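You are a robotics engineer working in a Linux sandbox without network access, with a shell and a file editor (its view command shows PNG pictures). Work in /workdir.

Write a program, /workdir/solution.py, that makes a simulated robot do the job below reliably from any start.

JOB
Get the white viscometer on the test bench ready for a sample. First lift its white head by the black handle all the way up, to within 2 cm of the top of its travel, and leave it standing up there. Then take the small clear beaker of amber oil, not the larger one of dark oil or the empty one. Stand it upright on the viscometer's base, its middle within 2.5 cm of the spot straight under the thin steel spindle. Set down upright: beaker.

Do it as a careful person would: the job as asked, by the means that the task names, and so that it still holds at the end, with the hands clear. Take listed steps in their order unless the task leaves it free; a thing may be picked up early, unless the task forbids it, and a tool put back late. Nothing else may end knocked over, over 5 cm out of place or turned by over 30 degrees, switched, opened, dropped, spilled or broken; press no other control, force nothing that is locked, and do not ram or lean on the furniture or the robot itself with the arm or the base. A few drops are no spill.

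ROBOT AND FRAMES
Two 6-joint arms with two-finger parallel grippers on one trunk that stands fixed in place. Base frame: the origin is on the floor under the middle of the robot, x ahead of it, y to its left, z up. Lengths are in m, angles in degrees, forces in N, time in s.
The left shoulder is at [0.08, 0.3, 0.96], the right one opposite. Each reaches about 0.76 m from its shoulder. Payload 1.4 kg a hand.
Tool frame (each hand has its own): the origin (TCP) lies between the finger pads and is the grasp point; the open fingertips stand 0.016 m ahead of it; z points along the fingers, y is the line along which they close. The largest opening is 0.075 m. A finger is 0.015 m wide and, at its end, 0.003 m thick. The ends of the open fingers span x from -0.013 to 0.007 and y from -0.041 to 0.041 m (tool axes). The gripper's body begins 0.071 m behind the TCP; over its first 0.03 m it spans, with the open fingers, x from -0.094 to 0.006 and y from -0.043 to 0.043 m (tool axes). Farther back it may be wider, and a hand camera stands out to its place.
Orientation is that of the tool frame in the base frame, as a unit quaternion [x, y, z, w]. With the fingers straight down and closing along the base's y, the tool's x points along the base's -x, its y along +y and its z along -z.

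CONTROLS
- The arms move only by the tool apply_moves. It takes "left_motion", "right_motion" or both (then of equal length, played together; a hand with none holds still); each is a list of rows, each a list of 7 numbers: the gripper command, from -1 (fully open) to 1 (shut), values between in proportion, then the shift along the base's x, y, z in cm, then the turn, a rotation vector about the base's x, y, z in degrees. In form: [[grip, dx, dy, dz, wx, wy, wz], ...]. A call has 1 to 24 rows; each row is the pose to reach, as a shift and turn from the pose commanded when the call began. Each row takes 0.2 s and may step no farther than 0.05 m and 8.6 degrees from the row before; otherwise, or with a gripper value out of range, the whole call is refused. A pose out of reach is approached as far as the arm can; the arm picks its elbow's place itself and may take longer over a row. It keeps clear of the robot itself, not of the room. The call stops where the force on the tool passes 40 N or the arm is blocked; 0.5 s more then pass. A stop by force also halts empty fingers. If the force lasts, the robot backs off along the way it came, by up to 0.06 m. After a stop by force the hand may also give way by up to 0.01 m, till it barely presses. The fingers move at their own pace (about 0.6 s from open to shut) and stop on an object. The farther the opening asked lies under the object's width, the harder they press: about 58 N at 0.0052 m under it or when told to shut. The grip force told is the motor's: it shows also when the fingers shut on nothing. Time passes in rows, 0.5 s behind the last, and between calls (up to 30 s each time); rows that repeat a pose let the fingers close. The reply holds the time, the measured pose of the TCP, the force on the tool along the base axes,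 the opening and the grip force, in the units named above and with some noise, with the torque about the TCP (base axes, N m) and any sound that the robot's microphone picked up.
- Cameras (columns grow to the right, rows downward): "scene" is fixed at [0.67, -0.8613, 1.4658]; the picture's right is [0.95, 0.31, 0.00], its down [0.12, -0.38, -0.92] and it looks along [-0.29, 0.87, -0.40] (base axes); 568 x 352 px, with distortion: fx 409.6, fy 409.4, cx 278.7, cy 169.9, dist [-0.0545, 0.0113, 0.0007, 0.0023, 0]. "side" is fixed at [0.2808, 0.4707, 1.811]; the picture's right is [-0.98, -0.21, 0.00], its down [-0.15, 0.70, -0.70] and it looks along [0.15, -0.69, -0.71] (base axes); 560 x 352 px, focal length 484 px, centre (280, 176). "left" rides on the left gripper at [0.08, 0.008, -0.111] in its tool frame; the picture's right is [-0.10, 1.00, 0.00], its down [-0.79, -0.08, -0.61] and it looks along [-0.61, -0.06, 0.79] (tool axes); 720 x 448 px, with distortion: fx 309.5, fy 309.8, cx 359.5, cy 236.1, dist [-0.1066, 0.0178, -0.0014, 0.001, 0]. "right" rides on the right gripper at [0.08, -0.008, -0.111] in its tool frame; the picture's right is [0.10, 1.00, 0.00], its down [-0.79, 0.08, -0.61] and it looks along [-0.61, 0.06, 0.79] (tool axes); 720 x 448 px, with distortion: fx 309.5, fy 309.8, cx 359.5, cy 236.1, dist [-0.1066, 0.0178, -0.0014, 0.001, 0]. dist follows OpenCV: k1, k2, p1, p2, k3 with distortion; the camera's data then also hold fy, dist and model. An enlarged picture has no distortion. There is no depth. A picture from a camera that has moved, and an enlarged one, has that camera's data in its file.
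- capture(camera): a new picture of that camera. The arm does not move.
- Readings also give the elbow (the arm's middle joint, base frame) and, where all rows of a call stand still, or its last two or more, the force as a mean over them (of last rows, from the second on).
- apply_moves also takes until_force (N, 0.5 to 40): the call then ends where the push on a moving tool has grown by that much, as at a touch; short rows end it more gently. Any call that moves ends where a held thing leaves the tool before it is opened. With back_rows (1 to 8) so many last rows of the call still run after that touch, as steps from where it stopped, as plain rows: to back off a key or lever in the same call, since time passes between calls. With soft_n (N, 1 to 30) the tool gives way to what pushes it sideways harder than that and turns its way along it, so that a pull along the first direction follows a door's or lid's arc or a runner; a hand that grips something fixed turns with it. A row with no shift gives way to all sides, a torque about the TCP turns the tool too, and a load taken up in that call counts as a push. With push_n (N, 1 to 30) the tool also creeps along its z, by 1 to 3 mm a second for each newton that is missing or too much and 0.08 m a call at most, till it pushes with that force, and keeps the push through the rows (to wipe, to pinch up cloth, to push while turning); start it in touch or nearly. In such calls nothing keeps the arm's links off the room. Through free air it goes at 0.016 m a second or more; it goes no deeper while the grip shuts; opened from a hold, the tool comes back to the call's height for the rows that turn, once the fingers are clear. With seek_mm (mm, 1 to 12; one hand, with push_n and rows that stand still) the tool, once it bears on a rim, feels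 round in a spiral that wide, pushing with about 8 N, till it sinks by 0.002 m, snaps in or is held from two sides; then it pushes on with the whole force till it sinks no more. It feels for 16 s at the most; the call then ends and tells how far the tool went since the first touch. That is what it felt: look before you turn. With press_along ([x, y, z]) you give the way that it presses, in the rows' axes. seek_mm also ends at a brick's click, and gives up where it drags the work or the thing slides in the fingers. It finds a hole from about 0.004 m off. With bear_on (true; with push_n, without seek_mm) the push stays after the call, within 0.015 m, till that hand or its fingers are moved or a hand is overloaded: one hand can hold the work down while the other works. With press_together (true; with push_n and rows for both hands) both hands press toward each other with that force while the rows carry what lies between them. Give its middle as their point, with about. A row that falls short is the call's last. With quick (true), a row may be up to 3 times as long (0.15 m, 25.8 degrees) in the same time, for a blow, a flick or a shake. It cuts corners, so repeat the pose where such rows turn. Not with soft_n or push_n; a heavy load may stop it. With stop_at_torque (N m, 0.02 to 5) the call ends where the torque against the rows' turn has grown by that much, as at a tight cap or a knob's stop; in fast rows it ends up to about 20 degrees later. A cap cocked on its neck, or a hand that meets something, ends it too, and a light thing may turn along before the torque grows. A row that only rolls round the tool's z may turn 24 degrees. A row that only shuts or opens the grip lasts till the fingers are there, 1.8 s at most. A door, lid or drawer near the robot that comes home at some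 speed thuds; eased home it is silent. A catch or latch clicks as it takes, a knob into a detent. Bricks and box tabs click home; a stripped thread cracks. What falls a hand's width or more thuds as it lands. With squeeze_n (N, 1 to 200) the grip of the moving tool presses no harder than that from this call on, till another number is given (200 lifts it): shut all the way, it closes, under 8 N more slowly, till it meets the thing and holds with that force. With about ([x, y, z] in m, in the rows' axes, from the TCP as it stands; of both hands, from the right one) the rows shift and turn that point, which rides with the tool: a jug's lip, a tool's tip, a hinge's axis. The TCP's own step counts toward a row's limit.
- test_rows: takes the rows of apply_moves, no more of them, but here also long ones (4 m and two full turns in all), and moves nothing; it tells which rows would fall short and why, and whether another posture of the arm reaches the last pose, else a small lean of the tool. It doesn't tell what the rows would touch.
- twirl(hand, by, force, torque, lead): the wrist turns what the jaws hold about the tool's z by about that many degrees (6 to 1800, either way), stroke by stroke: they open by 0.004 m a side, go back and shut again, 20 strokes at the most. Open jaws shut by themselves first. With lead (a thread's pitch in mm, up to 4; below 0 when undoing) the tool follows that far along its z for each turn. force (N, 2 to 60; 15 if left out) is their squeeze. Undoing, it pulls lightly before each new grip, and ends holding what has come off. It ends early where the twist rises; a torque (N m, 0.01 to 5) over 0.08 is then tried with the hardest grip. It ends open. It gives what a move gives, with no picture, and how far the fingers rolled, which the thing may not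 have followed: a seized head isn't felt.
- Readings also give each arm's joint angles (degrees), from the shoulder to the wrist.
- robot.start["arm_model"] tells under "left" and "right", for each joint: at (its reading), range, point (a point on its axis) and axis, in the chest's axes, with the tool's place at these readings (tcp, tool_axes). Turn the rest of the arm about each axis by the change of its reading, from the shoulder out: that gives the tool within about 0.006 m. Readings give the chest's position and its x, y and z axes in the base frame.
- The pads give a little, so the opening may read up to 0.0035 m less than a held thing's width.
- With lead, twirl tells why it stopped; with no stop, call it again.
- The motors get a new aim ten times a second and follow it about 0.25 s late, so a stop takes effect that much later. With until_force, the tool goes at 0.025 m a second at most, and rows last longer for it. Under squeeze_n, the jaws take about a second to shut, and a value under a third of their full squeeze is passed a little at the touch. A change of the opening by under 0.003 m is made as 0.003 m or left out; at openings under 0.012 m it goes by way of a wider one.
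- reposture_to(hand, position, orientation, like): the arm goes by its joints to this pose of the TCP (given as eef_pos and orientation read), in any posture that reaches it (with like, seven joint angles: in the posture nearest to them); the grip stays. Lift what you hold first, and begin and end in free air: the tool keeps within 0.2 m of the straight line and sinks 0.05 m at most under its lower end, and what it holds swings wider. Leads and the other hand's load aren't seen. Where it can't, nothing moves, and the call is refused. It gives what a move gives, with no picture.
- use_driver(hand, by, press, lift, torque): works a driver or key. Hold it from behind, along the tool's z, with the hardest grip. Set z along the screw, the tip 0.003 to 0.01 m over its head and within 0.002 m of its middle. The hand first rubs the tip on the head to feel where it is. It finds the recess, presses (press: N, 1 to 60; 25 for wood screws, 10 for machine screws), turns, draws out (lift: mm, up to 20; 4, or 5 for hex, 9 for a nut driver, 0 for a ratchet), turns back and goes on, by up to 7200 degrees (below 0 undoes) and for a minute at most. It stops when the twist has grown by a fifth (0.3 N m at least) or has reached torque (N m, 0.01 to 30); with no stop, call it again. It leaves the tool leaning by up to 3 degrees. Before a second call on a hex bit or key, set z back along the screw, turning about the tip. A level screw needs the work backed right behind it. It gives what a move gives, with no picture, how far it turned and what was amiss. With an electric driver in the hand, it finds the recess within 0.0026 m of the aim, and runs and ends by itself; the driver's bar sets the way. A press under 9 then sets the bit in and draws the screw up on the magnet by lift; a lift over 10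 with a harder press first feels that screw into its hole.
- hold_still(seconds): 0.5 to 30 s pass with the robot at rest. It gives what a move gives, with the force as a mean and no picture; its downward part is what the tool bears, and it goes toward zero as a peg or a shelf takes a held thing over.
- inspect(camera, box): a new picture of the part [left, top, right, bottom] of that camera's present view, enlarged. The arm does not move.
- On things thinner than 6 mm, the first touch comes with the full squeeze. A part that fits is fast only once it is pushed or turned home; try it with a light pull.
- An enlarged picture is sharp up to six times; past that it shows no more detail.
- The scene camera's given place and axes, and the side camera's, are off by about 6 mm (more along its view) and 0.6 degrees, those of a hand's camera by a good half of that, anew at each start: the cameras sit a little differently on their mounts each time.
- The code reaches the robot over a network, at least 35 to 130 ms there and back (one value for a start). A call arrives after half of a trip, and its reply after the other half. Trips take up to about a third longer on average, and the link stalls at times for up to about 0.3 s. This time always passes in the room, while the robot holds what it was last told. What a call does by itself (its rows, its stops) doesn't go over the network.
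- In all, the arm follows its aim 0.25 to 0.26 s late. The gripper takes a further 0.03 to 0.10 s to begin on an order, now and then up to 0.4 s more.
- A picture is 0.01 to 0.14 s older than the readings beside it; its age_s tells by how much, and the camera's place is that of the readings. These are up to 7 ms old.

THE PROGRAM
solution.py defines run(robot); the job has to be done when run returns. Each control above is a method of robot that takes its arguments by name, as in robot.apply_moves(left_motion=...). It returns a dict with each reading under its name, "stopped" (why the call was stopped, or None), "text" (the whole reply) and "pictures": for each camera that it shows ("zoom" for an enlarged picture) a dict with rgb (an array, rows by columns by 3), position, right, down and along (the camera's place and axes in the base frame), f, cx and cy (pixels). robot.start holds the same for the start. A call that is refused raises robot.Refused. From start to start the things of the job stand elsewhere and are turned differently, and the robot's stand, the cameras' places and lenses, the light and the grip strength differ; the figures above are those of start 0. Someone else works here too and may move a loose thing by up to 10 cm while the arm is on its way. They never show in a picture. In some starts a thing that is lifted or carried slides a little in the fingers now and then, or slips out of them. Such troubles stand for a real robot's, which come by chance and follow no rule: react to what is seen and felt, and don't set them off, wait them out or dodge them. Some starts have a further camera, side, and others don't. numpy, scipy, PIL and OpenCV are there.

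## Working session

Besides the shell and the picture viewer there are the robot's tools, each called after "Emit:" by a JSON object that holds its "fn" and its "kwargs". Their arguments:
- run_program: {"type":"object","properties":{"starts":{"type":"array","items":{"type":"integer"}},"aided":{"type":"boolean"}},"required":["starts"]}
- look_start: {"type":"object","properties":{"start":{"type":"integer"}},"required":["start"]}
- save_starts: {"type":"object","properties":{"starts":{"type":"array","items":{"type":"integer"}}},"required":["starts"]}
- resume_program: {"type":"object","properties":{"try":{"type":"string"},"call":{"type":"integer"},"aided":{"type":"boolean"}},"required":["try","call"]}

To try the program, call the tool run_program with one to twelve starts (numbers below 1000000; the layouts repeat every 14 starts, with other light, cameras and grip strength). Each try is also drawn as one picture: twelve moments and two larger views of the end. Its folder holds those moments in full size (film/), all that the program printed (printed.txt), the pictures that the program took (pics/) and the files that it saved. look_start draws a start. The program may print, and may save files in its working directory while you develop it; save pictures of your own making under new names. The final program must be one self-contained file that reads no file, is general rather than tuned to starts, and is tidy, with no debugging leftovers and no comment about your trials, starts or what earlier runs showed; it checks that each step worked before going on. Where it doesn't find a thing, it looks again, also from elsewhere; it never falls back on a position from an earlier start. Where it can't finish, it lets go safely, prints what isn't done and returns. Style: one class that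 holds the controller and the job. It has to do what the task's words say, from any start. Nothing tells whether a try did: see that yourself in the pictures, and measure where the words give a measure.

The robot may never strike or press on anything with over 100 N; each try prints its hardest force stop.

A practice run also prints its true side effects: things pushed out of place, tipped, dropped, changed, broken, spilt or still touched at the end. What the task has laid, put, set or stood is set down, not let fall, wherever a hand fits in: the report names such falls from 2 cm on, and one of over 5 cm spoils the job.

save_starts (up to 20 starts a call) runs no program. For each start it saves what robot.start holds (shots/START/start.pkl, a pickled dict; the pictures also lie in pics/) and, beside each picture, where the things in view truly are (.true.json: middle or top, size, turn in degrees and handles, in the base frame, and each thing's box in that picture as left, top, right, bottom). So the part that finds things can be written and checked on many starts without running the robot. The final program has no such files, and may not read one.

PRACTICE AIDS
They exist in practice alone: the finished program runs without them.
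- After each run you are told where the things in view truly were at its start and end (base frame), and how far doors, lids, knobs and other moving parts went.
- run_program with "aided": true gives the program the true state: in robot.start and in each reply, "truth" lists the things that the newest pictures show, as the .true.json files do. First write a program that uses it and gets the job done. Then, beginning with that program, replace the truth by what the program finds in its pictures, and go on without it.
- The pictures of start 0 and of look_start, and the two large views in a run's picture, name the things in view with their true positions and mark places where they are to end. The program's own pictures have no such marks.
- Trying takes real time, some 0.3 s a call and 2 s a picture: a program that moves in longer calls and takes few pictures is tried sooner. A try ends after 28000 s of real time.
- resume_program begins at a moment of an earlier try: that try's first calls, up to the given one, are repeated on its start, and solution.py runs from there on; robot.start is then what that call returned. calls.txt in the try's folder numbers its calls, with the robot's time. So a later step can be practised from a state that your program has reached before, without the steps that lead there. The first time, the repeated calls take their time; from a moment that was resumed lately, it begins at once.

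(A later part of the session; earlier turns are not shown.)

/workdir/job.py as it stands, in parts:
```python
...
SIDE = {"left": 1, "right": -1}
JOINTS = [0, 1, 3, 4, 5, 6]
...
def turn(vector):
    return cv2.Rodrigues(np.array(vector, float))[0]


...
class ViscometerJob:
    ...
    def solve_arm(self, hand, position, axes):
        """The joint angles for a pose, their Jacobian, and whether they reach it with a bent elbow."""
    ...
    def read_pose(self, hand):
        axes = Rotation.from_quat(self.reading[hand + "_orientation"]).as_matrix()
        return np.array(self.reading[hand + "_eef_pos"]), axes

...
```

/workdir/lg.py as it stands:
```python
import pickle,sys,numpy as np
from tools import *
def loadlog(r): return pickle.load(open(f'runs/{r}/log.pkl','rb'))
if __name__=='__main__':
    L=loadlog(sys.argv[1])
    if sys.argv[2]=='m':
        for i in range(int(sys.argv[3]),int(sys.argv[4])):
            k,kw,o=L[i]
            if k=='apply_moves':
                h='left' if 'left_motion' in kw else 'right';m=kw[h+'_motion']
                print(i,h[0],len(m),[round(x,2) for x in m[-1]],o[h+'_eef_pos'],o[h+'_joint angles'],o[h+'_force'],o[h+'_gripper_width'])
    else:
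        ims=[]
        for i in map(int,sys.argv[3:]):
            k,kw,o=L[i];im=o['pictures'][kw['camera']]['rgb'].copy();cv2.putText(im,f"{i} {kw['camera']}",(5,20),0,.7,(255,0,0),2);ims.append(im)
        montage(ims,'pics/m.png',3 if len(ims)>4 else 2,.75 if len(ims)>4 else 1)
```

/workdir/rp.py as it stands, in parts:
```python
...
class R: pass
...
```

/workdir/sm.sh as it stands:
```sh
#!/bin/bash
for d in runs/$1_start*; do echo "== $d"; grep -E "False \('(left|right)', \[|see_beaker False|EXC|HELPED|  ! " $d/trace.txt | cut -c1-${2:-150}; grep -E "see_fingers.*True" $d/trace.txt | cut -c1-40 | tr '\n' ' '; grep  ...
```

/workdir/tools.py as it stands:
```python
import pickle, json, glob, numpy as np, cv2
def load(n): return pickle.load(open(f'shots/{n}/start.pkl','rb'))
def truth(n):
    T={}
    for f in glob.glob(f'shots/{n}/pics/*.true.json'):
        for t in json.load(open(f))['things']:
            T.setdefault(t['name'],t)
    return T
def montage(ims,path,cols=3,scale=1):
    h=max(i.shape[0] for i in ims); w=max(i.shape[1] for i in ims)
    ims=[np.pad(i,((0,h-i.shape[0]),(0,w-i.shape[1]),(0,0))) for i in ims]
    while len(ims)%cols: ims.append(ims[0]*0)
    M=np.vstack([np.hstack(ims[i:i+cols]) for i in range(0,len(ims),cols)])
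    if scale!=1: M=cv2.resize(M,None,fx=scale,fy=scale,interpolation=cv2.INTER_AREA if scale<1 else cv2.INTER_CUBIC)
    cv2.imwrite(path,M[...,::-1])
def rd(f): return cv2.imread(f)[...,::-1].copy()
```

```bash
cd /workdir; ./sm.sh 011 | grep -v "see_fingers  ('.*False"; cut -c1-150 runs/011_start0/trace.txt; python3 lg.py 011_start0 m 40 69
```

```text
== runs/011_start0
30   HELPED True [-12, -12, 5]
33   HELPED True [-11, -11, 4]
38   HELPED False False
44   HELPED True [-8, -12, 6]
49   HELPED True [-9, -12, 5]
52   HELPED True [-11, -13, 4]
54   HELPED True [-11, -14, 4]
57   HELPED True [-13, -13, 4]
59   HELPED True [-13, -13, 2]
68   HELPED True [-9, -14, 2]
19 see_fingers  ('right', True, [3, -1,  15:104>105 41:15>7 60:-15>-10 61:-2>-9 62:-2>0 63:-2>-1 
== runs/011_start1
5 see_fingers  ('left', True, [0, 0, 1,  21 see_fingers  ('right', True, [4, -2,  17:103>105 38:15>14 52:-15>-10 53:-2>-2 54:-2>-1 55:-2>-1 56:-2>-1 57:-2>-1 
== runs/011_start11
50   HELPED True [-13, -5, 6]
59   ! None ["left hand out of reach, approached as far as the arm can: row 1 (row 1: the arm can't take that pose from this posture; short by 0.0 m a
25 see_fingers  ('left', True, [5, 4, -2 17:103>105 37:15>18 55:-14>-9 56:-2>-3 57:-2>-1 58:-2>0 
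== runs/011_start12
5 see_viscometer False ('left', [-140, -50, 0], 'yaw 0.0 lift 0', [0.0, 0.0, 0.0, 0.0, 0.0, 0.0]) 1.1s
25 see_fingers  ('left', True, [6, 3, -2 21:103>105 42:15>7 55:-15>-13 56:-2>-1 57:-2>-1 58:-2>0 
== runs/011_start5
25 see_fingers  ('left', True, [4, 1, 2, 17:103>105 39:15>16 55:-14>-11 56:-2>-3 57:-2>0 58:-2>-1 
== runs/011_start9
28   HELPED True [16, 5, -3]
61   HELPED True [3, -1, -23]
9 see_fingers  ('right', True, [0, 0, -2 17:104>105 38:15>6 62:-34>14 63:-2>-22 64:-2>0 65:-2>-2 66:-2>-1 67:-2>-1 
3 see_fingers  ('left', False, [0, 0, 0, 0, 0, 0]) 0.0s
3 see_viscometer True ('left', [-7, -16, 2], 'yaw -2.1 lift 0', [-0.0, 0.0, 0.0, -0.2, -2.3, 2.4]) 1.0s
6 see_fingers  ('right', False, [0, 0, 0, 0, 0, 0]) 0.0s
6 see_viscometer True ('right', [-5, -13, 2], 'yaw -1.5 lift 0', [-0.1, 0.4, 0.5, 3.1, 2.9, -1.2]) 0.2s
6 see_handle True ('right', [-5, -14, 2], 'yaw -1.5 lift -0', [-0.1, 0.4, 0.5, 3.1, 3.0, -1.3]) 0.2s
8 see_fingers  ('right', False, [1, 0, -1, 0, 0, 0]) 0.0s
8 see_viscometer True ('right', [-9, -17, 5], 'yaw -1.2 lift -0', [-0.4, -0.1, 0.2, 3.9, 2.4, -1.9]) 0.1s
12 see_viscometer True ('right', [-10, -17, 6], 'yaw -1.2 lift -1', [-0.4, -0.2, 0.2, 3.9, 2.2, -1.9]) 0.1s
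15 stroke  (104, 105, [-1.0, 0.0, 3.6], 0.009) 0.0s
15 lift_head  ('right', 17) 0.4s
17 let_go  ('right',) 0.0s
19 see_fingers  ('right', True, [3, -1, 1, -2, -1, -3]) 0.0s
19 see_viscometer True ('right', [-11, -13, 6], 'yaw -1.2 lift -0', [-0.5, 0.2, 0.2, 3.4, 2.1, -1.9]) 0.1s
19 see_handle True ('right', [-10, -13, 6], 'yaw -1.1 lift 103', [-0.5, 0.2, 0.1, 3.4, 2.2, -2.0]) 0.2s
21 see_beaker True ('right', [-7, -8, 5], 'rel', [253, 9, -254], 'tilt 35.3', 'w', 0.0749, 'r0.90') 0.6s
23 see_viscometer True ('right', [-11, -14, 5], 'yaw -1.2 lift 103', [-0.5, 0.1, 0.2, 3.8, 2.6, -2.2]) 0.1s
23 see_beaker True ('right', [-6, -12, 3], 'rel', [187, 0, -214], 'tilt 35.3', 'w', 0.0749, 'r0.89') 0.4s
25 see_beaker True ('right', [-5, -11, 2], 'rel', [119, 3, -129], 'tilt 60.0', 'w', 0.0749, 'r0.91') 0.8s
30   HELPED True [-12, -12, 5]
30 see_beaker True ('right', [0, 0, 0], 'rel', [84, 7, -72], 'tilt 69.6', 'w', 0.0749, 'r0.93') 0.6s
33   HELPED True [-11, -11, 4]
33 see_beaker True ('right', [0, 0, 0], 'rel', [32, 1, -66], 'tilt 70.2', 'w', 0.0749, 'r0.93') 0.4s
38   HELPED False False
38 see_beaker True ('right', [0, 0, 0], 'rel', [-2, 0, -64], 'tilt 70.4', 'w', 0.0749, 'r0.72') 0.5s
40 see_beaker True ('right', [-10, -10, 4], 'rel', [-16, 0, -60], 'tilt 70.4', 'w', 0.0643, 'r0.93') 0.5s
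41 stroke  (15, 7, [0.1, -0.7, -5.6], 0.0643) 0.0s
42 see_beaker True ('right', [-9, -10, 6], 'rel', [-16, 0, -60], 'tilt 70.0', 'w', 0.0643, 'r0.94') 0.3s
42 pick_up  ('right',) 4.2s
44   HELPED True [-8, -12, 6]
44 see_beaker True ('right', [0, 0, 0], 'rel', [-3, 6, -66], 'tilt 70.5', 'w', 0.0643, 'r0.93') 0.3s
47 see_beaker True ('right', [-9, -10, 7], 'rel', [-16, 0, -60], 'tilt 70.0', 'w', 0.0643, 'r0.94') 0.3s
49   HELPED True [-9, -12, 5]
49 see_beaker True ('right', [0, 0, 0], 'rel', [-3, 9, -65], 'tilt 69.8', 'w', 0.0643, 'r0.96') 0.2s
52   HELPED True [-11, -13, 4]
52 see_beaker True ('right', [0, 0, 0], 'rel', [-2, 10, -64], 'tilt 70.5', 'w', 0.0643, 'r0.96') 0.2s
54   HELPED True [-11, -14, 4]
54 see_beaker True ('right', [0, 0, 0], 'rel', [-1, 11, -64], 'tilt 69.9', 'w', 0.0643, 'r0.97') 0.1s
57   HELPED True [-13, -13, 4]
57 see_beaker True ('right', [0, 0, 0], 'rel', [-1, 11, -64], 'tilt 70.1', 'w', 0.0643, 'r0.95') 0.1s
59   HELPED True [-13, -13, 2]
59 see_beaker True ('right', [0, 0, 0], 'rel', [-2, 13, -63], 'tilt 70.2', 'w', 0.0643, 'r0.94') 0.1s
59 carry  ('right',) 1.9s
60 stroke  (-15, -10, [0.3, -0.1, -0.2], 0.0643) 0.0s
61 stroke  (-2, -9, [-0.1, -1.6, 1.2], 0.0643) 0.0s
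62 stroke  (-2, 0, [-1.0, -0.5, 0.4], 0.0643) 0.0s
63 stroke  (-2, -1, [-3.0, -1.1, -0.6], 0.0643) 0.0s
63 set_down  ('right',) 0.0s
66 let_go  ('right',) 0.0s
68 see_viscometer True ('right', [-11, -14, 5], 'yaw -1.1 lift 103', [-0.4, 0.1, 0.1, 3.7, 2.2, -2.0]) 0.1s
68 see_handle True ('right', [-11, -14, 5], 'yaw -1.1 lift 104', [-0.2, 0.1, 0.1, 3.7, 2.4, -2.1]) 0.2s
68   HELPED True [-9, -14, 2]
68 see_beaker True ('right', [0, 0, 0], 'rel', [279, 0, -255], 'tilt 44.2', 'w', 0.0749, 'r0.87') 0.3s
41 r 6 [1.0, 0.75, 0.48, 4.38, 2.75, -4.34, 0.03] [0.5022, -0.0151, 0.9477] [32.0, 19.2, 0.0, 122.0, -35.3, 87.9, 2.1] [0.1, -0.7, -5.6] 0.0643
43 r 1 [1.0, 0.15, 0.07, 0.81, 0.27, -0.01, 0.24] [0.5051, -0.0142, 0.9574] [31.6, 18.5, 0.0, 120.7, -33.6, 87.2, 2.1] [-0.2, 0.0, -5.6] 0.0643
45 r 4 [1.0, -4.58, -1.12, 2.05, 0.26, 0.76, -5.06] [0.4625, -0.0231, 0.9869] [36.2, 7.0, 0.0, 127.8, -29.8, 96.1, 4.5] [3.6, 1.4, -5.2] 0.0643
46 r 1 [1.0, -0.25, -0.18, -0.72, 0.11, 1.09, -0.22] [0.4585, -0.0261, 0.9787] [36.2, 6.9, 0.0, 128.9, -29.5, 96.4, 5.0] [4.8, 2.9, -2.4] 0.0643
48 r 4 [1.0, 2.35, -4.86, -0.75, 0.3, -0.05, -4.95] [0.482, -0.074, 0.9727] [29.3, 6.7, 0.0, 130.8, -31.1, 94.6, 5.1] [2.3, 3.1, -2.0] 0.0643
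50 r 5 [1.0, 0.46, -7.2, 0.42, -0.33, -0.56, -4.57] [0.4857, -0.142, 0.9728] [19.9, 1.5, 0.0, 136.5, -31.8, 89.9, 4.1] [2.8, 2.3, -4.5] 0.0643
51 r 1 [1.0, 0.07, -0.32, 0.33, -0.71, -0.53, 0.07] [0.4867, -0.1451, 0.9783] [19.6, 0.8, 0.0, 136.4, -31.7, 89.8, 3.3] [1.9, 1.2, -3.8] 0.0643
53 r 5 [1.0, 1.33, -6.18, -0.19, -0.57, 0.14, -4.8] [0.4982, -0.2076, 0.9758] [10.0, -0.2, 0.0, 137.5, -31.3, 85.2, 1.5] [3.1, 1.7, -2.0] 0.0643
55 r 4 [1.0, 4.53, -0.13, 0.0, 0.26, -0.15, -4.86] [0.5417, -0.2122, 0.9818] [10.1, 7.9, 0.0, 128.7, -31.9, 89.7, 2.2] [-5.1, -0.7, -2.3] 0.0643
56 r 1 [1.0, 0.14, 0.27, -0.48, 0.53, 1.12, -0.42] [0.5422, -0.2102, 0.9755] [10.4, 8.7, 0.0, 128.0, -30.8, 90.5, 3.4] [-5.0, -0.7, -3.5] 0.0643
58 r 4 [1.0, 4.64, 0.08, -0.02, 0.27, 0.07, -4.66] [0.5897, -0.2086, 0.9753] [11.0, 17.9, 0.0, 116.3, -28.3, 95.1, 4.7] [-8.7, -1.6, -1.8] 0.0643
60 r 4 [1.0, 0.04, 0.01, -1.54, -0.0, 0.02, 0.0] [0.5929, -0.2078, 0.9649] [11.0, 19.8, 0.0, 116.5, -30.3, 95.2, 4.7] [0.3, -0.1, -0.2] 0.0643
61 r 2 [1.0, -0.26, -0.05, -1.2, -0.34, 1.69, 0.02] [0.5908, -0.2088, 0.9555] [11.1, 20.4, 0.0, 117.2, -30.7, 95.5, 4.9] [-0.1, -1.6, 1.2] 0.0643
62 r 2 [1.0, -0.3, -0.05, -1.17, -0.34, 1.68, 0.02] [0.5909, -0.2087, 0.9551] [11.0, 20.5, 0.0, 117.2, -30.9, 95.5, 4.8] [-1.0, -0.5, 0.4] 0.0643
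63 r 2 [1.0, -0.32, -0.06, -1.16, -0.34, 1.68, 0.02] [0.5912, -0.2083, 0.9543] [11.1, 20.7, 0.0, 117.5, -31.7, 95.5, 4.9] [-3.0, -1.1, -0.6] 0.0643
64 r 2 [-1.0, 0.0, 0.0, 0.0, 0.0, 0.0, 0.0] [0.5911, -0.2081, 0.9536] [11.2, 20.8, 0.0, 117.5, -31.8, 95.6, 4.9] [-1.9, -1.0, 1.5] 0.0749
65 r 9 [-1.0, -9.37, -0.3, 3.48, 0.0, 0.0, 0.0] [0.4972, -0.2116, 0.9764] [13.9, -0.7, 0.0, 136.2, -27.6, 98.1, 5.3] [4.9, 1.4, -0.6] 0.0749
66 r 3 [-1.0, -1.86, -0.06, 6.8, 0.0, 0.0, 0.0] [0.476, -0.2129, 1.0383] [14.7, -11.4, 0.0, 129.3, -9.1, 98.8, 5.5] [1.5, -1.4, -4.7] 0.0749
67 r 7 [-1.0, -16.19, -3.35, 10.31, -2.18, 23.16, 6.77] [0.3166, -0.2446, 1.1416] [10.5, -26.4, 0.0, 96.8, 61.5, 88.2, 3.4] [-0.4, 1.8, -3.9] 0.0749
```

```bash
cd /workdir; sed -n '/^5[0-9] /,$p' runs/011_start9/trace.txt | cut -c1-150; python3 lg.py 011_start9 m 56 70; python3 lg.py 011_start9 p 28 58 61 72; sed -i 's/if robot.start.get(.truth.) is not None:/if False:/' dbg.py
```

```text
51 see_beaker True ('right', [12, 1, 1], 'rel', [-1, -1, -65], 'tilt 70.3', 'w', 0.0659, 'r0.96') 0.2s
53 see_beaker True ('right', [11, 1, 1], 'rel', [-1, -1, -65], 'tilt 70.2', 'w', 0.0659, 'r0.96') 0.2s
56 see_beaker True ('right', [10, -1, 1], 'rel', [-2, -1, -66], 'tilt 70.3', 'w', 0.0653, 'r0.93') 0.2s
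61   HELPED True [3, -1, -23]
61 see_beaker True ('right', [0, 0, 0], 'rel', [-6, 2, -43], 'tilt 69.6', 'w', 0.0653, 'r0.94') 0.1s
61 carry  ('right',) 2.0s
62 stroke  (-34, 14, [-16.3, -6.6, 0.4], 0.0653) 0.0s
63 stroke  (-2, -22, [1.5, 0.6, 0.2], 0.0653) 0.0s
64 stroke  (-2, 0, [4.8, 1.4, 3.6], 0.0653) 0.0s
65 stroke  (-2, -2, [-2.8, -1.3, 4.1], 0.0653) 0.0s
66 stroke  (-2, -1, [-6.3, -2.2, 3.8], 0.0653) 0.0s
67 stroke  (-2, -1, [-11.4, -3.6, 2.8], 0.0653) 0.0s
67 set_down  ('right',) 0.0s
70 let_go  ('right',) 0.0s
72 see_viscometer True ('right', [11, 6, -1], 'yaw 0.4 lift 104', [-0.2, 0.1, -0.1, -2.3, -0.6, 2.5]) 0.1s
72 see_handle True ('right', [11, 6, -1], 'yaw 0.5 lift 104', [0.1, 0.1, -0.1, -2.3, -0.4, 2.5]) 0.2s
72 see_beaker True ('right', [12, 6, -3], 'rel', [280, 0, -259], 'tilt 44.4', 'w', 0.075, 'r0.89') 0.5s
57 r 3 [1.0, 4.25, -0.13, -0.26, -0.04, 0.33, -3.4] [0.7413, -0.0484, 0.9384] [20.5, 76.0, 0.0, 16.3, 21.2, 90.4, -2.5] [2.2, 0.7, -1.9] 0.0653
58 r 1 [1.0, -0.02, 0.1, 0.79, 0.39, -0.97, 0.03] [0.745, -0.0467, 0.9653] [20.6, 74.0, 0.0, 16.9, 19.2, 90.6, -2.5] [-4.5, -2.2, 0.1] 0.0653
59 r 1 [1.0, -0.32, -0.03, -1.36, -0.45, 1.57, 0.18] [0.74, -0.0477, 0.9231] [20.6, 77.3, 0.0, 15.9, 21.5, 90.5, -2.4] [0.3, -0.1, -2.1] 0.0653
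60 r 2 [1.0, 0.08, 0.05, 2.01, 0.77, -1.91, 0.08] [0.7421, -0.0478, 0.9445] [20.5, 75.0, 0.0, 17.6, 20.0, 90.4, -2.3] [5.6, 2.1, -3.3] 0.0653
62 r 4 [1.0, 0.16, 0.06, -3.34, 0.0, -0.01, -0.0] [0.7481, -0.046, 0.9581] [20.5, 67.4, 0.0, 34.7, 4.6, 90.4, -2.3] [-16.3, -6.6, 0.4] 0.0653
63 r 2 [1.0, -0.17, -0.06, -1.53, -0.65, 1.77, 0.0] [0.7443, -0.0448, 0.9361] [20.7, 68.8, 0.0, 34.5, 6.2, 90.4, -2.3] [1.5, 0.6, 0.2] 0.0653
64 r 2 [1.0, -0.24, -0.09, -1.49, -0.64, 1.74, 0.0] [0.7446, -0.0461, 0.9357] [20.6, 68.7, 0.0, 34.8, 6.1, 90.4, -2.3] [4.8, 1.4, 3.6] 0.0653
65 r 2 [1.0, -0.27, -0.1, -1.48, -0.64, 1.74, 0.0] [0.7477, -0.0457, 0.9335] [20.5, 69.9, 0.0, 33.2, 5.9, 90.3, -2.3] [-2.8, -1.3, 4.1] 0.0653
66 r 2 [1.0, -0.3, -0.11, -1.48, -0.64, 1.75, 0.0] [0.7484, -0.0451, 0.9325] [20.5, 70.4, 0.0, 32.7, 5.8, 90.3, -2.3] [-6.3, -2.2, 3.8] 0.0653
67 r 2 [1.0, -0.33, -0.12, -1.47, -0.64, 1.75, 0.0] [0.7505, -0.0443, 0.9316] [20.5, 71.0, 0.0, 32.0, 5.3, 90.3, -2.5] [-11.4, -3.6, 2.8] 0.0653
68 r 2 [-1.0, 0.0, 0.0, 0.0, 0.0, 0.0, 0.0] [0.7438, -0.0466, 0.9052] [20.6, 72.6, 0.0, 31.4, 8.5, 90.4, -2.3] [-1.5, -0.5, 3.2] 0.075
69 r 9 [-1.0, -8.8, -3.23, 3.48, 0.0, 0.0, 0.0] [0.6482, -0.0827, 0.9015] [20.5, 43.7, 0.0, 83.3, -9.5, 90.4, -2.3] [6.9, 2.3, -0.7] 0.075Traceback (most recent call last):
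  File "/workdir/lg.py", line 15, in <module>
    k,kw,o=L[i];im=o['pictures'][kw['camera']]['rgb'].copy();cv2.putText(im,f"{i} {kw['camera']}",(5,20),0,.7,(255,0,0),2);ims.append(im)
                                 ~~^^^^^^^^^^
KeyError: 'camera'
```

View /workdir/pics/m.png

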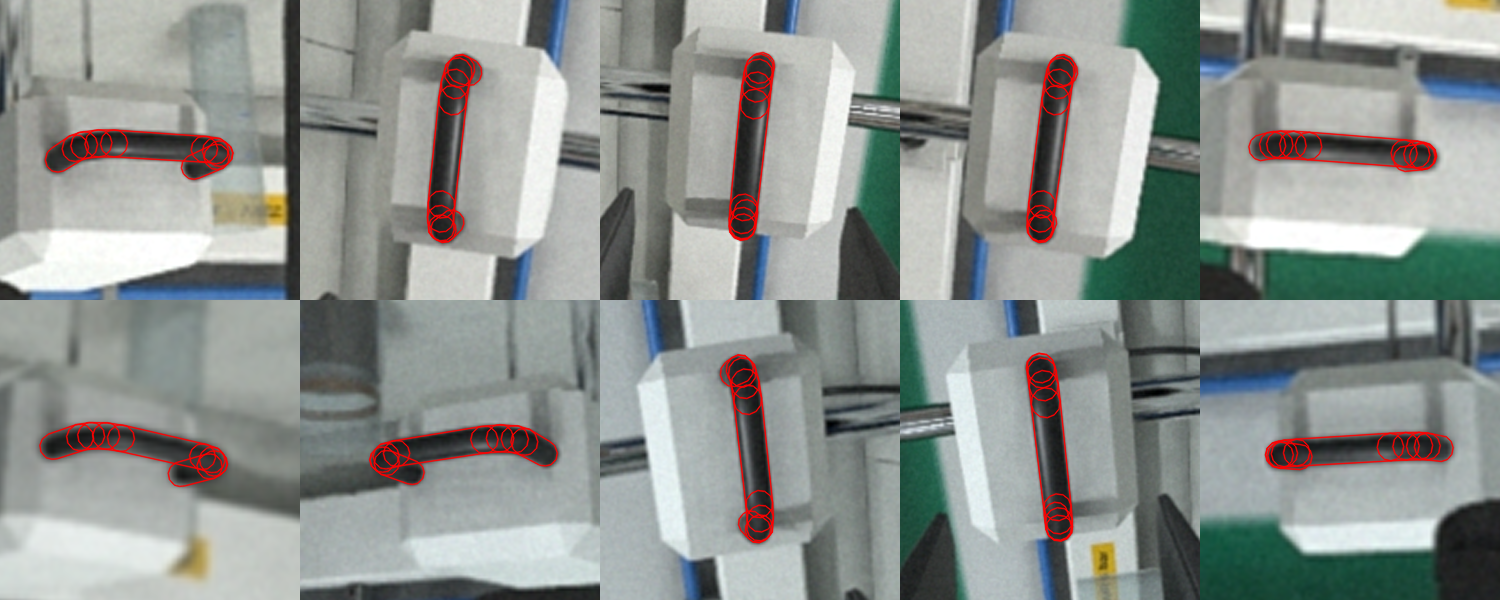

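```bash
cd /workdir; cat > t18.py <<'E'
import sys
from rp import *
L=pickle.load(open(f'runs/{sys.argv[1]}/log.pkl','rb'));r=R();r.start=L[0][2];J=ViscometerJob(r)
h=sys.argv[2];p,A=J.read_pose(h)
for i,(k,kw,o) in enumerate(L):
    if k=='capture' and i>=int(sys.argv[3]):
        pc=o['pictures'][kw['camera']];q,B=J.read_pose(h);m=np.array([.08,.008*SIDE[h],-.111])
        print(i,'capture t',o.get('time'),'cam moved',((pc['position']-(q+B@m))*1000).round(1),pc.get('age_s'))
    if k=='apply_moves':
        J.reading=o
        if h+'_motion' in kw:
            m=np.array(kw[h+'_motion'][-1]);p=p+m[1:4]/100;A=turn(np.radians(m[4:]))@A
            if o['stopped'] or 'out of reach' in o['text']: p,A=J.read_pose(h);print('reset')
            if i>=int(sys.argv[3]):
                s=J.solve_arm(h,p,A);q=np.array(o[h+'_joint angles'])[JOINTS]
                print(i,o['time'],len(kw[h+'_motion']),'cmd',p.round(3),np.degrees(s.angles).round(1),'meas-cmd',(q-np.degrees(s.angles)).round(1),((J.read_pose(h)[0]-p)*1000).round())
E
python3 t18.py 011_start9 right 36; python3 t18.py 010_start4 right 94; python3 - <<'E'
import pickle
L=pickle.load(open('/workdir/runs/011_start9/log.pkl','rb'))
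print(L[58][2]['text']);print(L[61][2]['text'], L[61][2].keys())
E
```

```text
36 53.1 2 cmd [0.59  0.098 0.912] [ 37.2  49.8  73.6 -10.3  90.4  -2.6] meas-cmd [ 0.1 -1.   0.7 -0.5 -0.2  0.2] [-2.  1.  7.]
37 capture t None cam moved [ 0.2  0.4 -0.4] 0.026
38 55.7 6 cmd [0.598 0.104 0.961] [ 37.2  47.1  71.4 -10.7  90.4  -2.7] meas-cmd [ 0.1  1.7  0.9  2.4 -0.1  0.2] [ -8.  -4. -36.]
39 capture t None cam moved [0.6 0.1 0.2] 0.044
40 57.3 2 cmd [0.598 0.104 0.983] [37.2 45.5 69.7 -8.1 90.6 -2.6] meas-cmd [0.1 2.6 0.6 2.1 0.  0.1] [ -6.  -3. -42.]
41 58.1 1 cmd [0.596 0.103 0.988] [37.2 44.7 70.1 -7.9 90.4 -2.6] meas-cmd [-0.   2.2  0.3  2.1  0.1  0.1] [ -4.  -3. -36.]
42 58.9 1 cmd [0.594 0.103 0.983] [37.3 44.7 70.6 -7.9 90.4 -2.5] meas-cmd [-0.   2.   0.3  2.1  0.1 -0. ] [ -4.  -3. -32.]
43 59.7 1 cmd [0.593 0.103 0.98 ] [37.3 44.8 70.9 -8.  90.4 -2.4] meas-cmd [ 0.1  1.8  0.4  2.2  0.2 -0.1] [ -5.  -3. -31.]
44 capture t None cam moved [ 0.2  0.3 -0.4] 0.019
45 61.6 4 cmd [0.618 0.055 0.979] [32.4 43.1 74.1 -9.4 88.9 -2.7] meas-cmd [0.3 2.  0.8 2.2 0.4 0.1] [ -7.  -2. -36.]
46 62.4 1 cmd [0.62  0.054 0.983] [32.1 42.9 73.9 -9.6 88.5 -3. ] meas-cmd [0.3 2.2 0.9 2.4 0.6 0.4] [ -8.  -2. -40.]
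47 63.2 1 cmd [0.62  0.054 0.986] [32.1 42.8 73.6 -9.5 88.4 -3.2] meas-cmd [0.2 2.  1.2 2.2 0.3 0.3] [ -8.  -3. -41.]
48 capture t None cam moved [ 0.   0.5 -0.4] 0.045
49 65.1 4 cmd [0.643 0.006 0.988] [ 27.2  41.6  75.4 -10.3  87.2  -3.8] meas-cmd [0.2 2.1 0.3 2.6 0.  0.2] [ -7.  -1. -35.]
50 65.9 1 cmd [0.642 0.004 0.984] [ 27.1  41.5  76.4 -10.8  87.3  -3.8] meas-cmd [ 0.2  2.1  0.   2.8  0.  -0. ] [ -6.  -2. -33.]
51 capture t None cam moved [ 0.   0.3 -0.4] 0.04
52 67.7 4 cmd [ 0.663 -0.044  0.981] [ 22.1  41.5  76.8 -11.   85.7  -4. ] meas-cmd [0.3 1.8 0.3 2.6 0.5 0.1] [ -6.  -2. -31.]
53 capture t None cam moved [ 0.   0.4 -0.5] 0.038
54 69.2 3 cmd [ 0.705 -0.045  0.979] [21.2 51.6 59.  -3.1 87.6 -3.6] meas-cmd [ 0.3 -0.   1.8  1.9 -0.3 -0.2] [-10.   0. -21.]
55 70.0 1 cmd [ 0.708 -0.047  0.971] [21.1 53.  57.8 -2.4 88.1 -3.2] meas-cmd [ 0.3  0.1  1.4  1.9 -0.1 -0.3] [ -9.   1. -20.]
56 capture t None cam moved [ 0.3  0.1 -0.3] 0.032
57 71.6 3 cmd [ 0.75  -0.048  0.968] [20.3 75.8 13.8 19.1 90.6 -2.3] meas-cmd [ 0.2  0.2  2.5  2.1 -0.2 -0.2] [ -9.  -1. -30.]
58 72.4 1 cmd [ 0.75  -0.047  0.976] [20.4 73.3 17.8 16.5 90.6 -2.3] meas-cmd [ 0.2  0.7 -0.9  2.7 -0.  -0.2] [ -5.   0. -11.]
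59 73.2 1 cmd [ 0.747 -0.047  0.963] [20.4 71.3 23.6 14.3 90.4 -2.2] meas-cmd [ 0.2  6.  -7.7  7.2  0.1 -0.2] [ -7.  -1. -39.]
60 74.2 2 cmd [ 0.748 -0.047  0.983] [20.4 69.9 23.6 13.7 90.3 -2.2] meas-cmd [ 0.1  5.1 -6.   6.3  0.1 -0.1] [ -6.  -1. -38.]
61 capture t None cam moved [ 0.1  0.7 -0.9] 0.048
62 76.0 4 cmd [ 0.749 -0.046  0.949] [20.4 68.5 34.   4.7 90.3 -2.2] meas-cmd [ 0.1 -1.1  0.7 -0.1  0.1 -0.1] [-1.  0.  9.]
63 77.0 2 cmd [ 0.748 -0.047  0.934] [20.4 69.7 33.5  5.9 90.3 -2.2] meas-cmd [ 0.3 -0.9  1.   0.3  0.1 -0.1] [-3.  2.  2.]
64 78.0 2 cmd [ 0.745 -0.048  0.919] [20.4 70.6 33.5  6.8 90.3 -2.2] meas-cmd [ 0.2 -1.9  1.3 -0.7  0.1 -0.1] [-1.  1. 17.]
65 79.0 2 cmd [ 0.742 -0.049  0.904] [20.4 71.5 33.6  7.7 90.3 -2.2] meas-cmd [ 0.1 -1.6 -0.4 -1.8 -0.  -0.1] [ 5.  3. 29.]
66 80.0 2 cmd [ 0.739 -0.05   0.89 ] [20.4 72.5 33.5  8.6 90.3 -2.2] meas-cmd [ 0.1 -2.1 -0.8 -2.8  0.  -0.1] [ 9.  5. 43.]
67 81.0 2 cmd [ 0.736 -0.051  0.875] [20.4 73.4 33.5  9.6 90.3 -2.2] meas-cmd [ 0.1 -2.4 -1.5 -4.3  0.  -0.3] [14.  7. 57.]
68 82.2 2 cmd [ 0.736 -0.051  0.875] [20.4 73.4 33.5  9.6 90.3 -2.2] meas-cmd [ 0.2 -0.8 -2.1 -1.1  0.1 -0.1] [ 8.  4. 30.]
69 84.6 9 cmd [ 0.648 -0.083  0.91 ] [ 20.5  42.6  84.  -10.1  90.3  -2.2] meas-cmd [ 0.   1.1 -0.7  0.6  0.1 -0.1] [ 0.  0. -8.]
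70 86.0 4 cmd [ 0.631 -0.089  1.025] [20.5 32.3 74.1 10.1 90.4 -2.1] meas-cmd [ 0.1  0.9  0.5 -0.2  0.  -0.2] [ -0.   1. -12.]
71 88.0 7 cmd [ 0.482 -0.146  1.132] [20.4 17.5 56.1 63.5 90.2 -2.4] meas-cmd [ 0.1  1.2 -0.8  0.4  0.1  0.1] [ 3.  1. -5.]
72 capture t None cam moved [ 0.1  0.1 -0.1] 0.034
73 91.8 11 cmd [ 0.248 -0.333  1.102] [-12.  -26.1  97.   81.2  84.3 -13. ] meas-cmd [ 0.2  0.  -0.4 -0.3  0.4  0.2] [ 2. -1.  2.]
reset
reset
reset
reset
94 119.1 4 cmd [ 0.654 -0.046  0.996] [ 26.1  38.4  81.7 -16.2 101.4  -0.7] meas-cmd [ 0.1  2.7 -1.   3.3 -0.3 -0.8] [ -2.   0. -33.]
95 capture t None cam moved [ 0.1  0.2 -0.3] 0.043
96 120.6 3 cmd [ 0.698 -0.047  0.996] [ 25.   48.9  63.5  -8.2 104.5   0.7] meas-cmd [ 0.1  0.9 -0.2  2.5 -0.8 -0.5] [ -4.   1. -19.]
97 121.3 1 cmd [ 0.7   -0.047  0.984] [ 25.1  50.2  62.5  -7.2 104.8   0.7] meas-cmd [ 0.   0.9 -0.5  2.8 -0.5 -0.4] [ -4.  -0. -16.]
98 122.1 1 cmd [ 0.7   -0.046  0.979] [ 25.1  50.7  62.3  -6.9 104.6   0.6] meas-cmd [ 0.   0.9 -0.6  2.8 -0.3 -0.3] [ -4.  -1. -16.]
99 capture t None cam moved [0.2 0.3 0.1] 0.046
100 123.5 3 cmd [ 0.745 -0.045  0.979] [ 24.3  70.4  24.7  11.3 107.6   1.5] meas-cmd [ 0.1  2.8 -4.6  4.2 -0.6 -0.4] [ -3.   2. -13.]
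101 124.3 1 cmd [ 0.744 -0.047  0.976] [ 24.2  69.8  25.9  11.3 107.9   1.8] meas-cmd [ 0.2  4.8 -8.3  6.6 -0.7 -0.5] [ -3.   3. -17.]
102 capture t None cam moved [-0.3  0.4  0.1] 0.022
103 125.9 4 cmd [ 0.749 -0.045  0.988] [ 24.2  70.2  25.    8.8 107.8   1.8] meas-cmd [ -0.    6.6 -12.    9.   -0.4  -0.3] [ -3.  -0. -20.]
104 126.9 2 cmd [ 0.748 -0.045  0.978] [ 24.2  70.3  26.    9.  107.7   1.9] meas-cmd [-0.   3.6 -4.6  3.4 -0.3 -0.4] [ -0.   1. -20.]
105 127.9 2 cmd [ 0.746 -0.045  0.967] [ 24.2  70.4  27.1   9.1 107.6   1.9] meas-cmd [ 0.1  4.7 -8.2  6.4 -0.2 -0.4] [ -2.   1. -15.]
106 128.9 2 cmd [ 0.744 -0.046  0.957] [ 24.2  70.4  28.4   9.1 107.5   1.9] meas-cmd [-0.   3.3 -5.6  3.2 -0.4 -0.3] [ 1.  2. -7.]
107 130.0 2 cmd [ 0.742 -0.046  0.946] [ 24.2  70.4  29.7   9.2 107.4   2. ] meas-cmd [-0.1  2.4 -5.4  3.1 -0.5 -0.4] [2. 1. 1.]
108 131.0 2 cmd [ 0.74  -0.047  0.936] [ 24.2  70.6  30.7   9.3 107.3   2. ] meas-cmd [-0.   1.6 -4.5  0.9 -0.3 -0.4] [ 5.  2. 12.]
109 132.2 2 cmd [ 0.74  -0.047  0.936] [ 24.2  70.6  30.7   9.3 107.3   2. ] meas-cmd [-0.   1.6 -4.4  1.3 -0.2 -0.4] [ 4.  2. 10.]
110 134.4 8 cmd [ 0.646 -0.057  0.97 ] [ 27.5  40.   79.6  -8.7 110.4   3.2] meas-cmd [-0.3  1.4 -1.4  1.1 -0.8 -0.5] [ 3. -1. -7.]
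111 135.6 3 cmd [ 0.628 -0.059  1.038] [ 28.3  33.   75.2   2.9 111.2   3.5] meas-cmd [-0.2  1.2 -0.1 -0.2 -0.7 -0.5] [  3.   0. -11.]
112 137.6 6 cmd [ 0.501 -0.136  1.081] [21.2 32.1 42.4 73.5 91.4 -3.9] meas-cmd [ 0.3  1.3 -2.8  1.1  0.1  0.1] [2. 4. 2.]
113 138.4 1 cmd [ 0.502 -0.139  1.07 ] [20.8 31.2 46.2 71.3 91.1 -4.6] meas-cmd [ 0.3  1.7 -1.8  1.  -0.   0.1] [ 2.  3. -5.]
114 capture t None cam moved [-0.1  0.2 -0.1] 0.044
115 140.9 8 cmd [ 0.282 -0.175  1.128] [ 31.2 -14.6  84.9  77.6  91.6  -4.3] meas-cmd [-0.6  0.8 -0.5 -0.5 -0.5 -0.5] [5. 1. 0.]
116 capture t None cam moved [-0.3  0.1 -0.2] 0.046
117 143.1 6 cmd [ 0.258 -0.336  1.101] [ -8.8 -18.   90.7  86.3  88.  -14. ] meas-cmd [-0.2 -0.  -0.6 -0.3  0.1 -0.3] [ 3. -1.  3.]
time: 72.4
left_eef_pos: [0.2625, 0.3301, 1.1038]
left_orientation: [0.001, 0.965, 0.001, 0.263]
left_force: [0.6, -0.8, 0.1]
left_wrist_torque: [-0.03, -0.01, 0.03]
left_gripper_width: 0.075
left_grip_force: 0.1
left_joint angles: [-10.8, -25.1, 0.0, 96.7, 78.3, 84.7, -9.4]
left_elbow: [-0.0302, 0.283, 1.1991]
right_eef_pos: [0.745, -0.0467, 0.9653]
right_orientation: [-0.161, 0.804, 0.085, 0.566]
right_force: [-4.5, -2.2, 0.1]
right_wrist_torque: [0.06, -0.1, 0.06]
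right_gripper_width: 0.0653
right_grip_force: 22.0
right_joint angles: [20.6, 74.0, 0.0, 16.9, 19.2, 90.6, -2.5]
right_elbow: [0.3161, -0.204, 1.033]
right joints allow a turn about the tool's z of: [40.0, -110.0]
chest position: [0.0001, 0.0002, 0.96]
chest axes: [[1.0, 0.0, 0.0], [0.0, 1.0, 0.0], [0.0, 0.0, 1.0]]
taken dict_keys(['stopped', 'text', 'taken', 'truth', 'pictures'])
```

```bash
cd /workdir; python3 lg.py 011_start9 p 28 53 56 61; python3 - <<'E'
import pickle,numpy as np
L=pickle.load(open('/workdir/runs/011_start9/log.pkl','rb'))
for i in range(36,73):
    k,kw,o=L[i];t=[t for t in o.get('truth') or [] if t['name']=='fresh oil beaker']
    print(i,k[:3],o.get('right_eef_pos'),t and t[0]['centre'],t and o.get('right_eef_pos') and np.round((np.array(o['right_eef_pos'])-t[0]['centre'])*1000), o.get('pictures',{}).get('right',{}).get('position'))
E
```

```text
36 app [0.5883, 0.0991, 0.9182] [0.581, 0.1, 0.905] [ 7. -1. 13.] None
37 cap None [0.581, 0.1, 0.905] None [0.4893 0.0103 0.8866]
38 app [0.5898, 0.1, 0.9246] [0.583, 0.1, 0.91] [ 7.  0. 15.] None
39 cap None [0.583, 0.1, 0.911] None [0.4909 0.0107 0.8947]
40 app [0.5919, 0.1007, 0.9403] [0.585, 0.101, 0.925] [ 7. -0. 15.] None
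41 app [0.5917, 0.0999, 0.952] [0.585, 0.101, 0.937] [ 7. -1. 15.] None
42 app [0.5901, 0.1, 0.9512] [0.584, 0.1, 0.936] [ 6.  0. 15.] None
43 app [0.5884, 0.0996, 0.9484] [0.583, 0.099, 0.933] [ 5.  1. 15.] None
44 cap None [0.583, 0.099, 0.933] None [0.4894 0.0108 0.9161]
45 app [0.6105, 0.053, 0.9427] [0.603, 0.054, 0.929] [ 8. -1. 14.] None
46 app [0.6118, 0.0512, 0.9428] [0.604, 0.052, 0.929] [ 8. -1. 14.] None
47 app [0.612, 0.0509, 0.9458] [0.605, 0.052, 0.932] [ 7. -1. 14.] None
48 cap None [0.605, 0.052, 0.932] None [ 0.5077 -0.0318  0.9141]
49 app [0.6362, 0.0051, 0.9526] [0.631, 0.004, 0.939] [ 5.  1. 14.] None
50 app [0.6361, 0.0021, 0.9505] [0.629, 0.003, 0.937] [ 7. -1. 13.] None
51 cap None [0.629, 0.003, 0.937] None [ 0.5274 -0.0745  0.9178]
52 app [0.6572, -0.0457, 0.9491] [0.651, -0.045, 0.936] [ 6. -1. 13.] None
53 cap None [0.651, -0.045, 0.936] None [ 0.5434 -0.1145  0.9163]
54 app [0.6952, -0.0452, 0.9578] [0.688, -0.044, 0.944] [ 7. -1. 14.] None
55 app [0.6985, -0.0458, 0.9508] [0.692, -0.045, 0.937] [ 7. -1. 14.] None
56 cap None [0.692, -0.045, 0.937] None [ 0.5819 -0.1094  0.9181]
57 app [0.7413, -0.0484, 0.9384] [0.745, -0.044, 0.953] [ -4.  -4. -15.] None
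58 app [0.745, -0.0467, 0.9653] [0.744, -0.045, 0.946] [ 1. -2. 19.] None
59 app [0.74, -0.0477, 0.9231] [0.742, -0.045, 0.927] [-2. -3. -4.] None
60 app [0.7421, -0.0478, 0.9445] [0.742, -0.045, 0.959] [  0.  -3. -14.] None
61 cap None [0.741, -0.046, 0.954] None [ 0.6212 -0.1037  0.9128]
62 app [0.7481, -0.046, 0.9581] [0.733, -0.048, 0.923] [15.  2. 35.] None
63 app [0.7443, -0.0448, 0.9361] [0.737, -0.047, 0.923] [ 7.  2. 13.] None
64 app [0.7446, -0.0461, 0.9357] [0.737, -0.047, 0.922] [ 8.  1. 14.] None
65 app [0.7477, -0.0457, 0.9335] [0.738, -0.047, 0.921] [10.  1. 12.] None
66 app [0.7484, -0.0451, 0.9325] [0.739, -0.047, 0.921] [ 9.  2. 11.] None
67 app [0.7505, -0.0443, 0.9316] [0.741, -0.046, 0.921] [ 9.  2. 11.] None
68 app [0.7438, -0.0466, 0.9052] [0.741, -0.046, 0.921] [  3.  -1. -16.] None
69 app [0.6482, -0.0827, 0.9015] [0.741, -0.046, 0.921] [-93. -37. -20.] None
70 app [0.6307, -0.0888, 1.013] [0.741, -0.046, 0.921] [-110.  -43.   92.] None
71 app [0.4845, -0.1442, 1.1273] [0.741, -0.046, 0.921] [-256.  -98.  206.] None
72 cap None [0.741, -0.046, 0.921] None [ 0.3632 -0.2006  1.1562]
```

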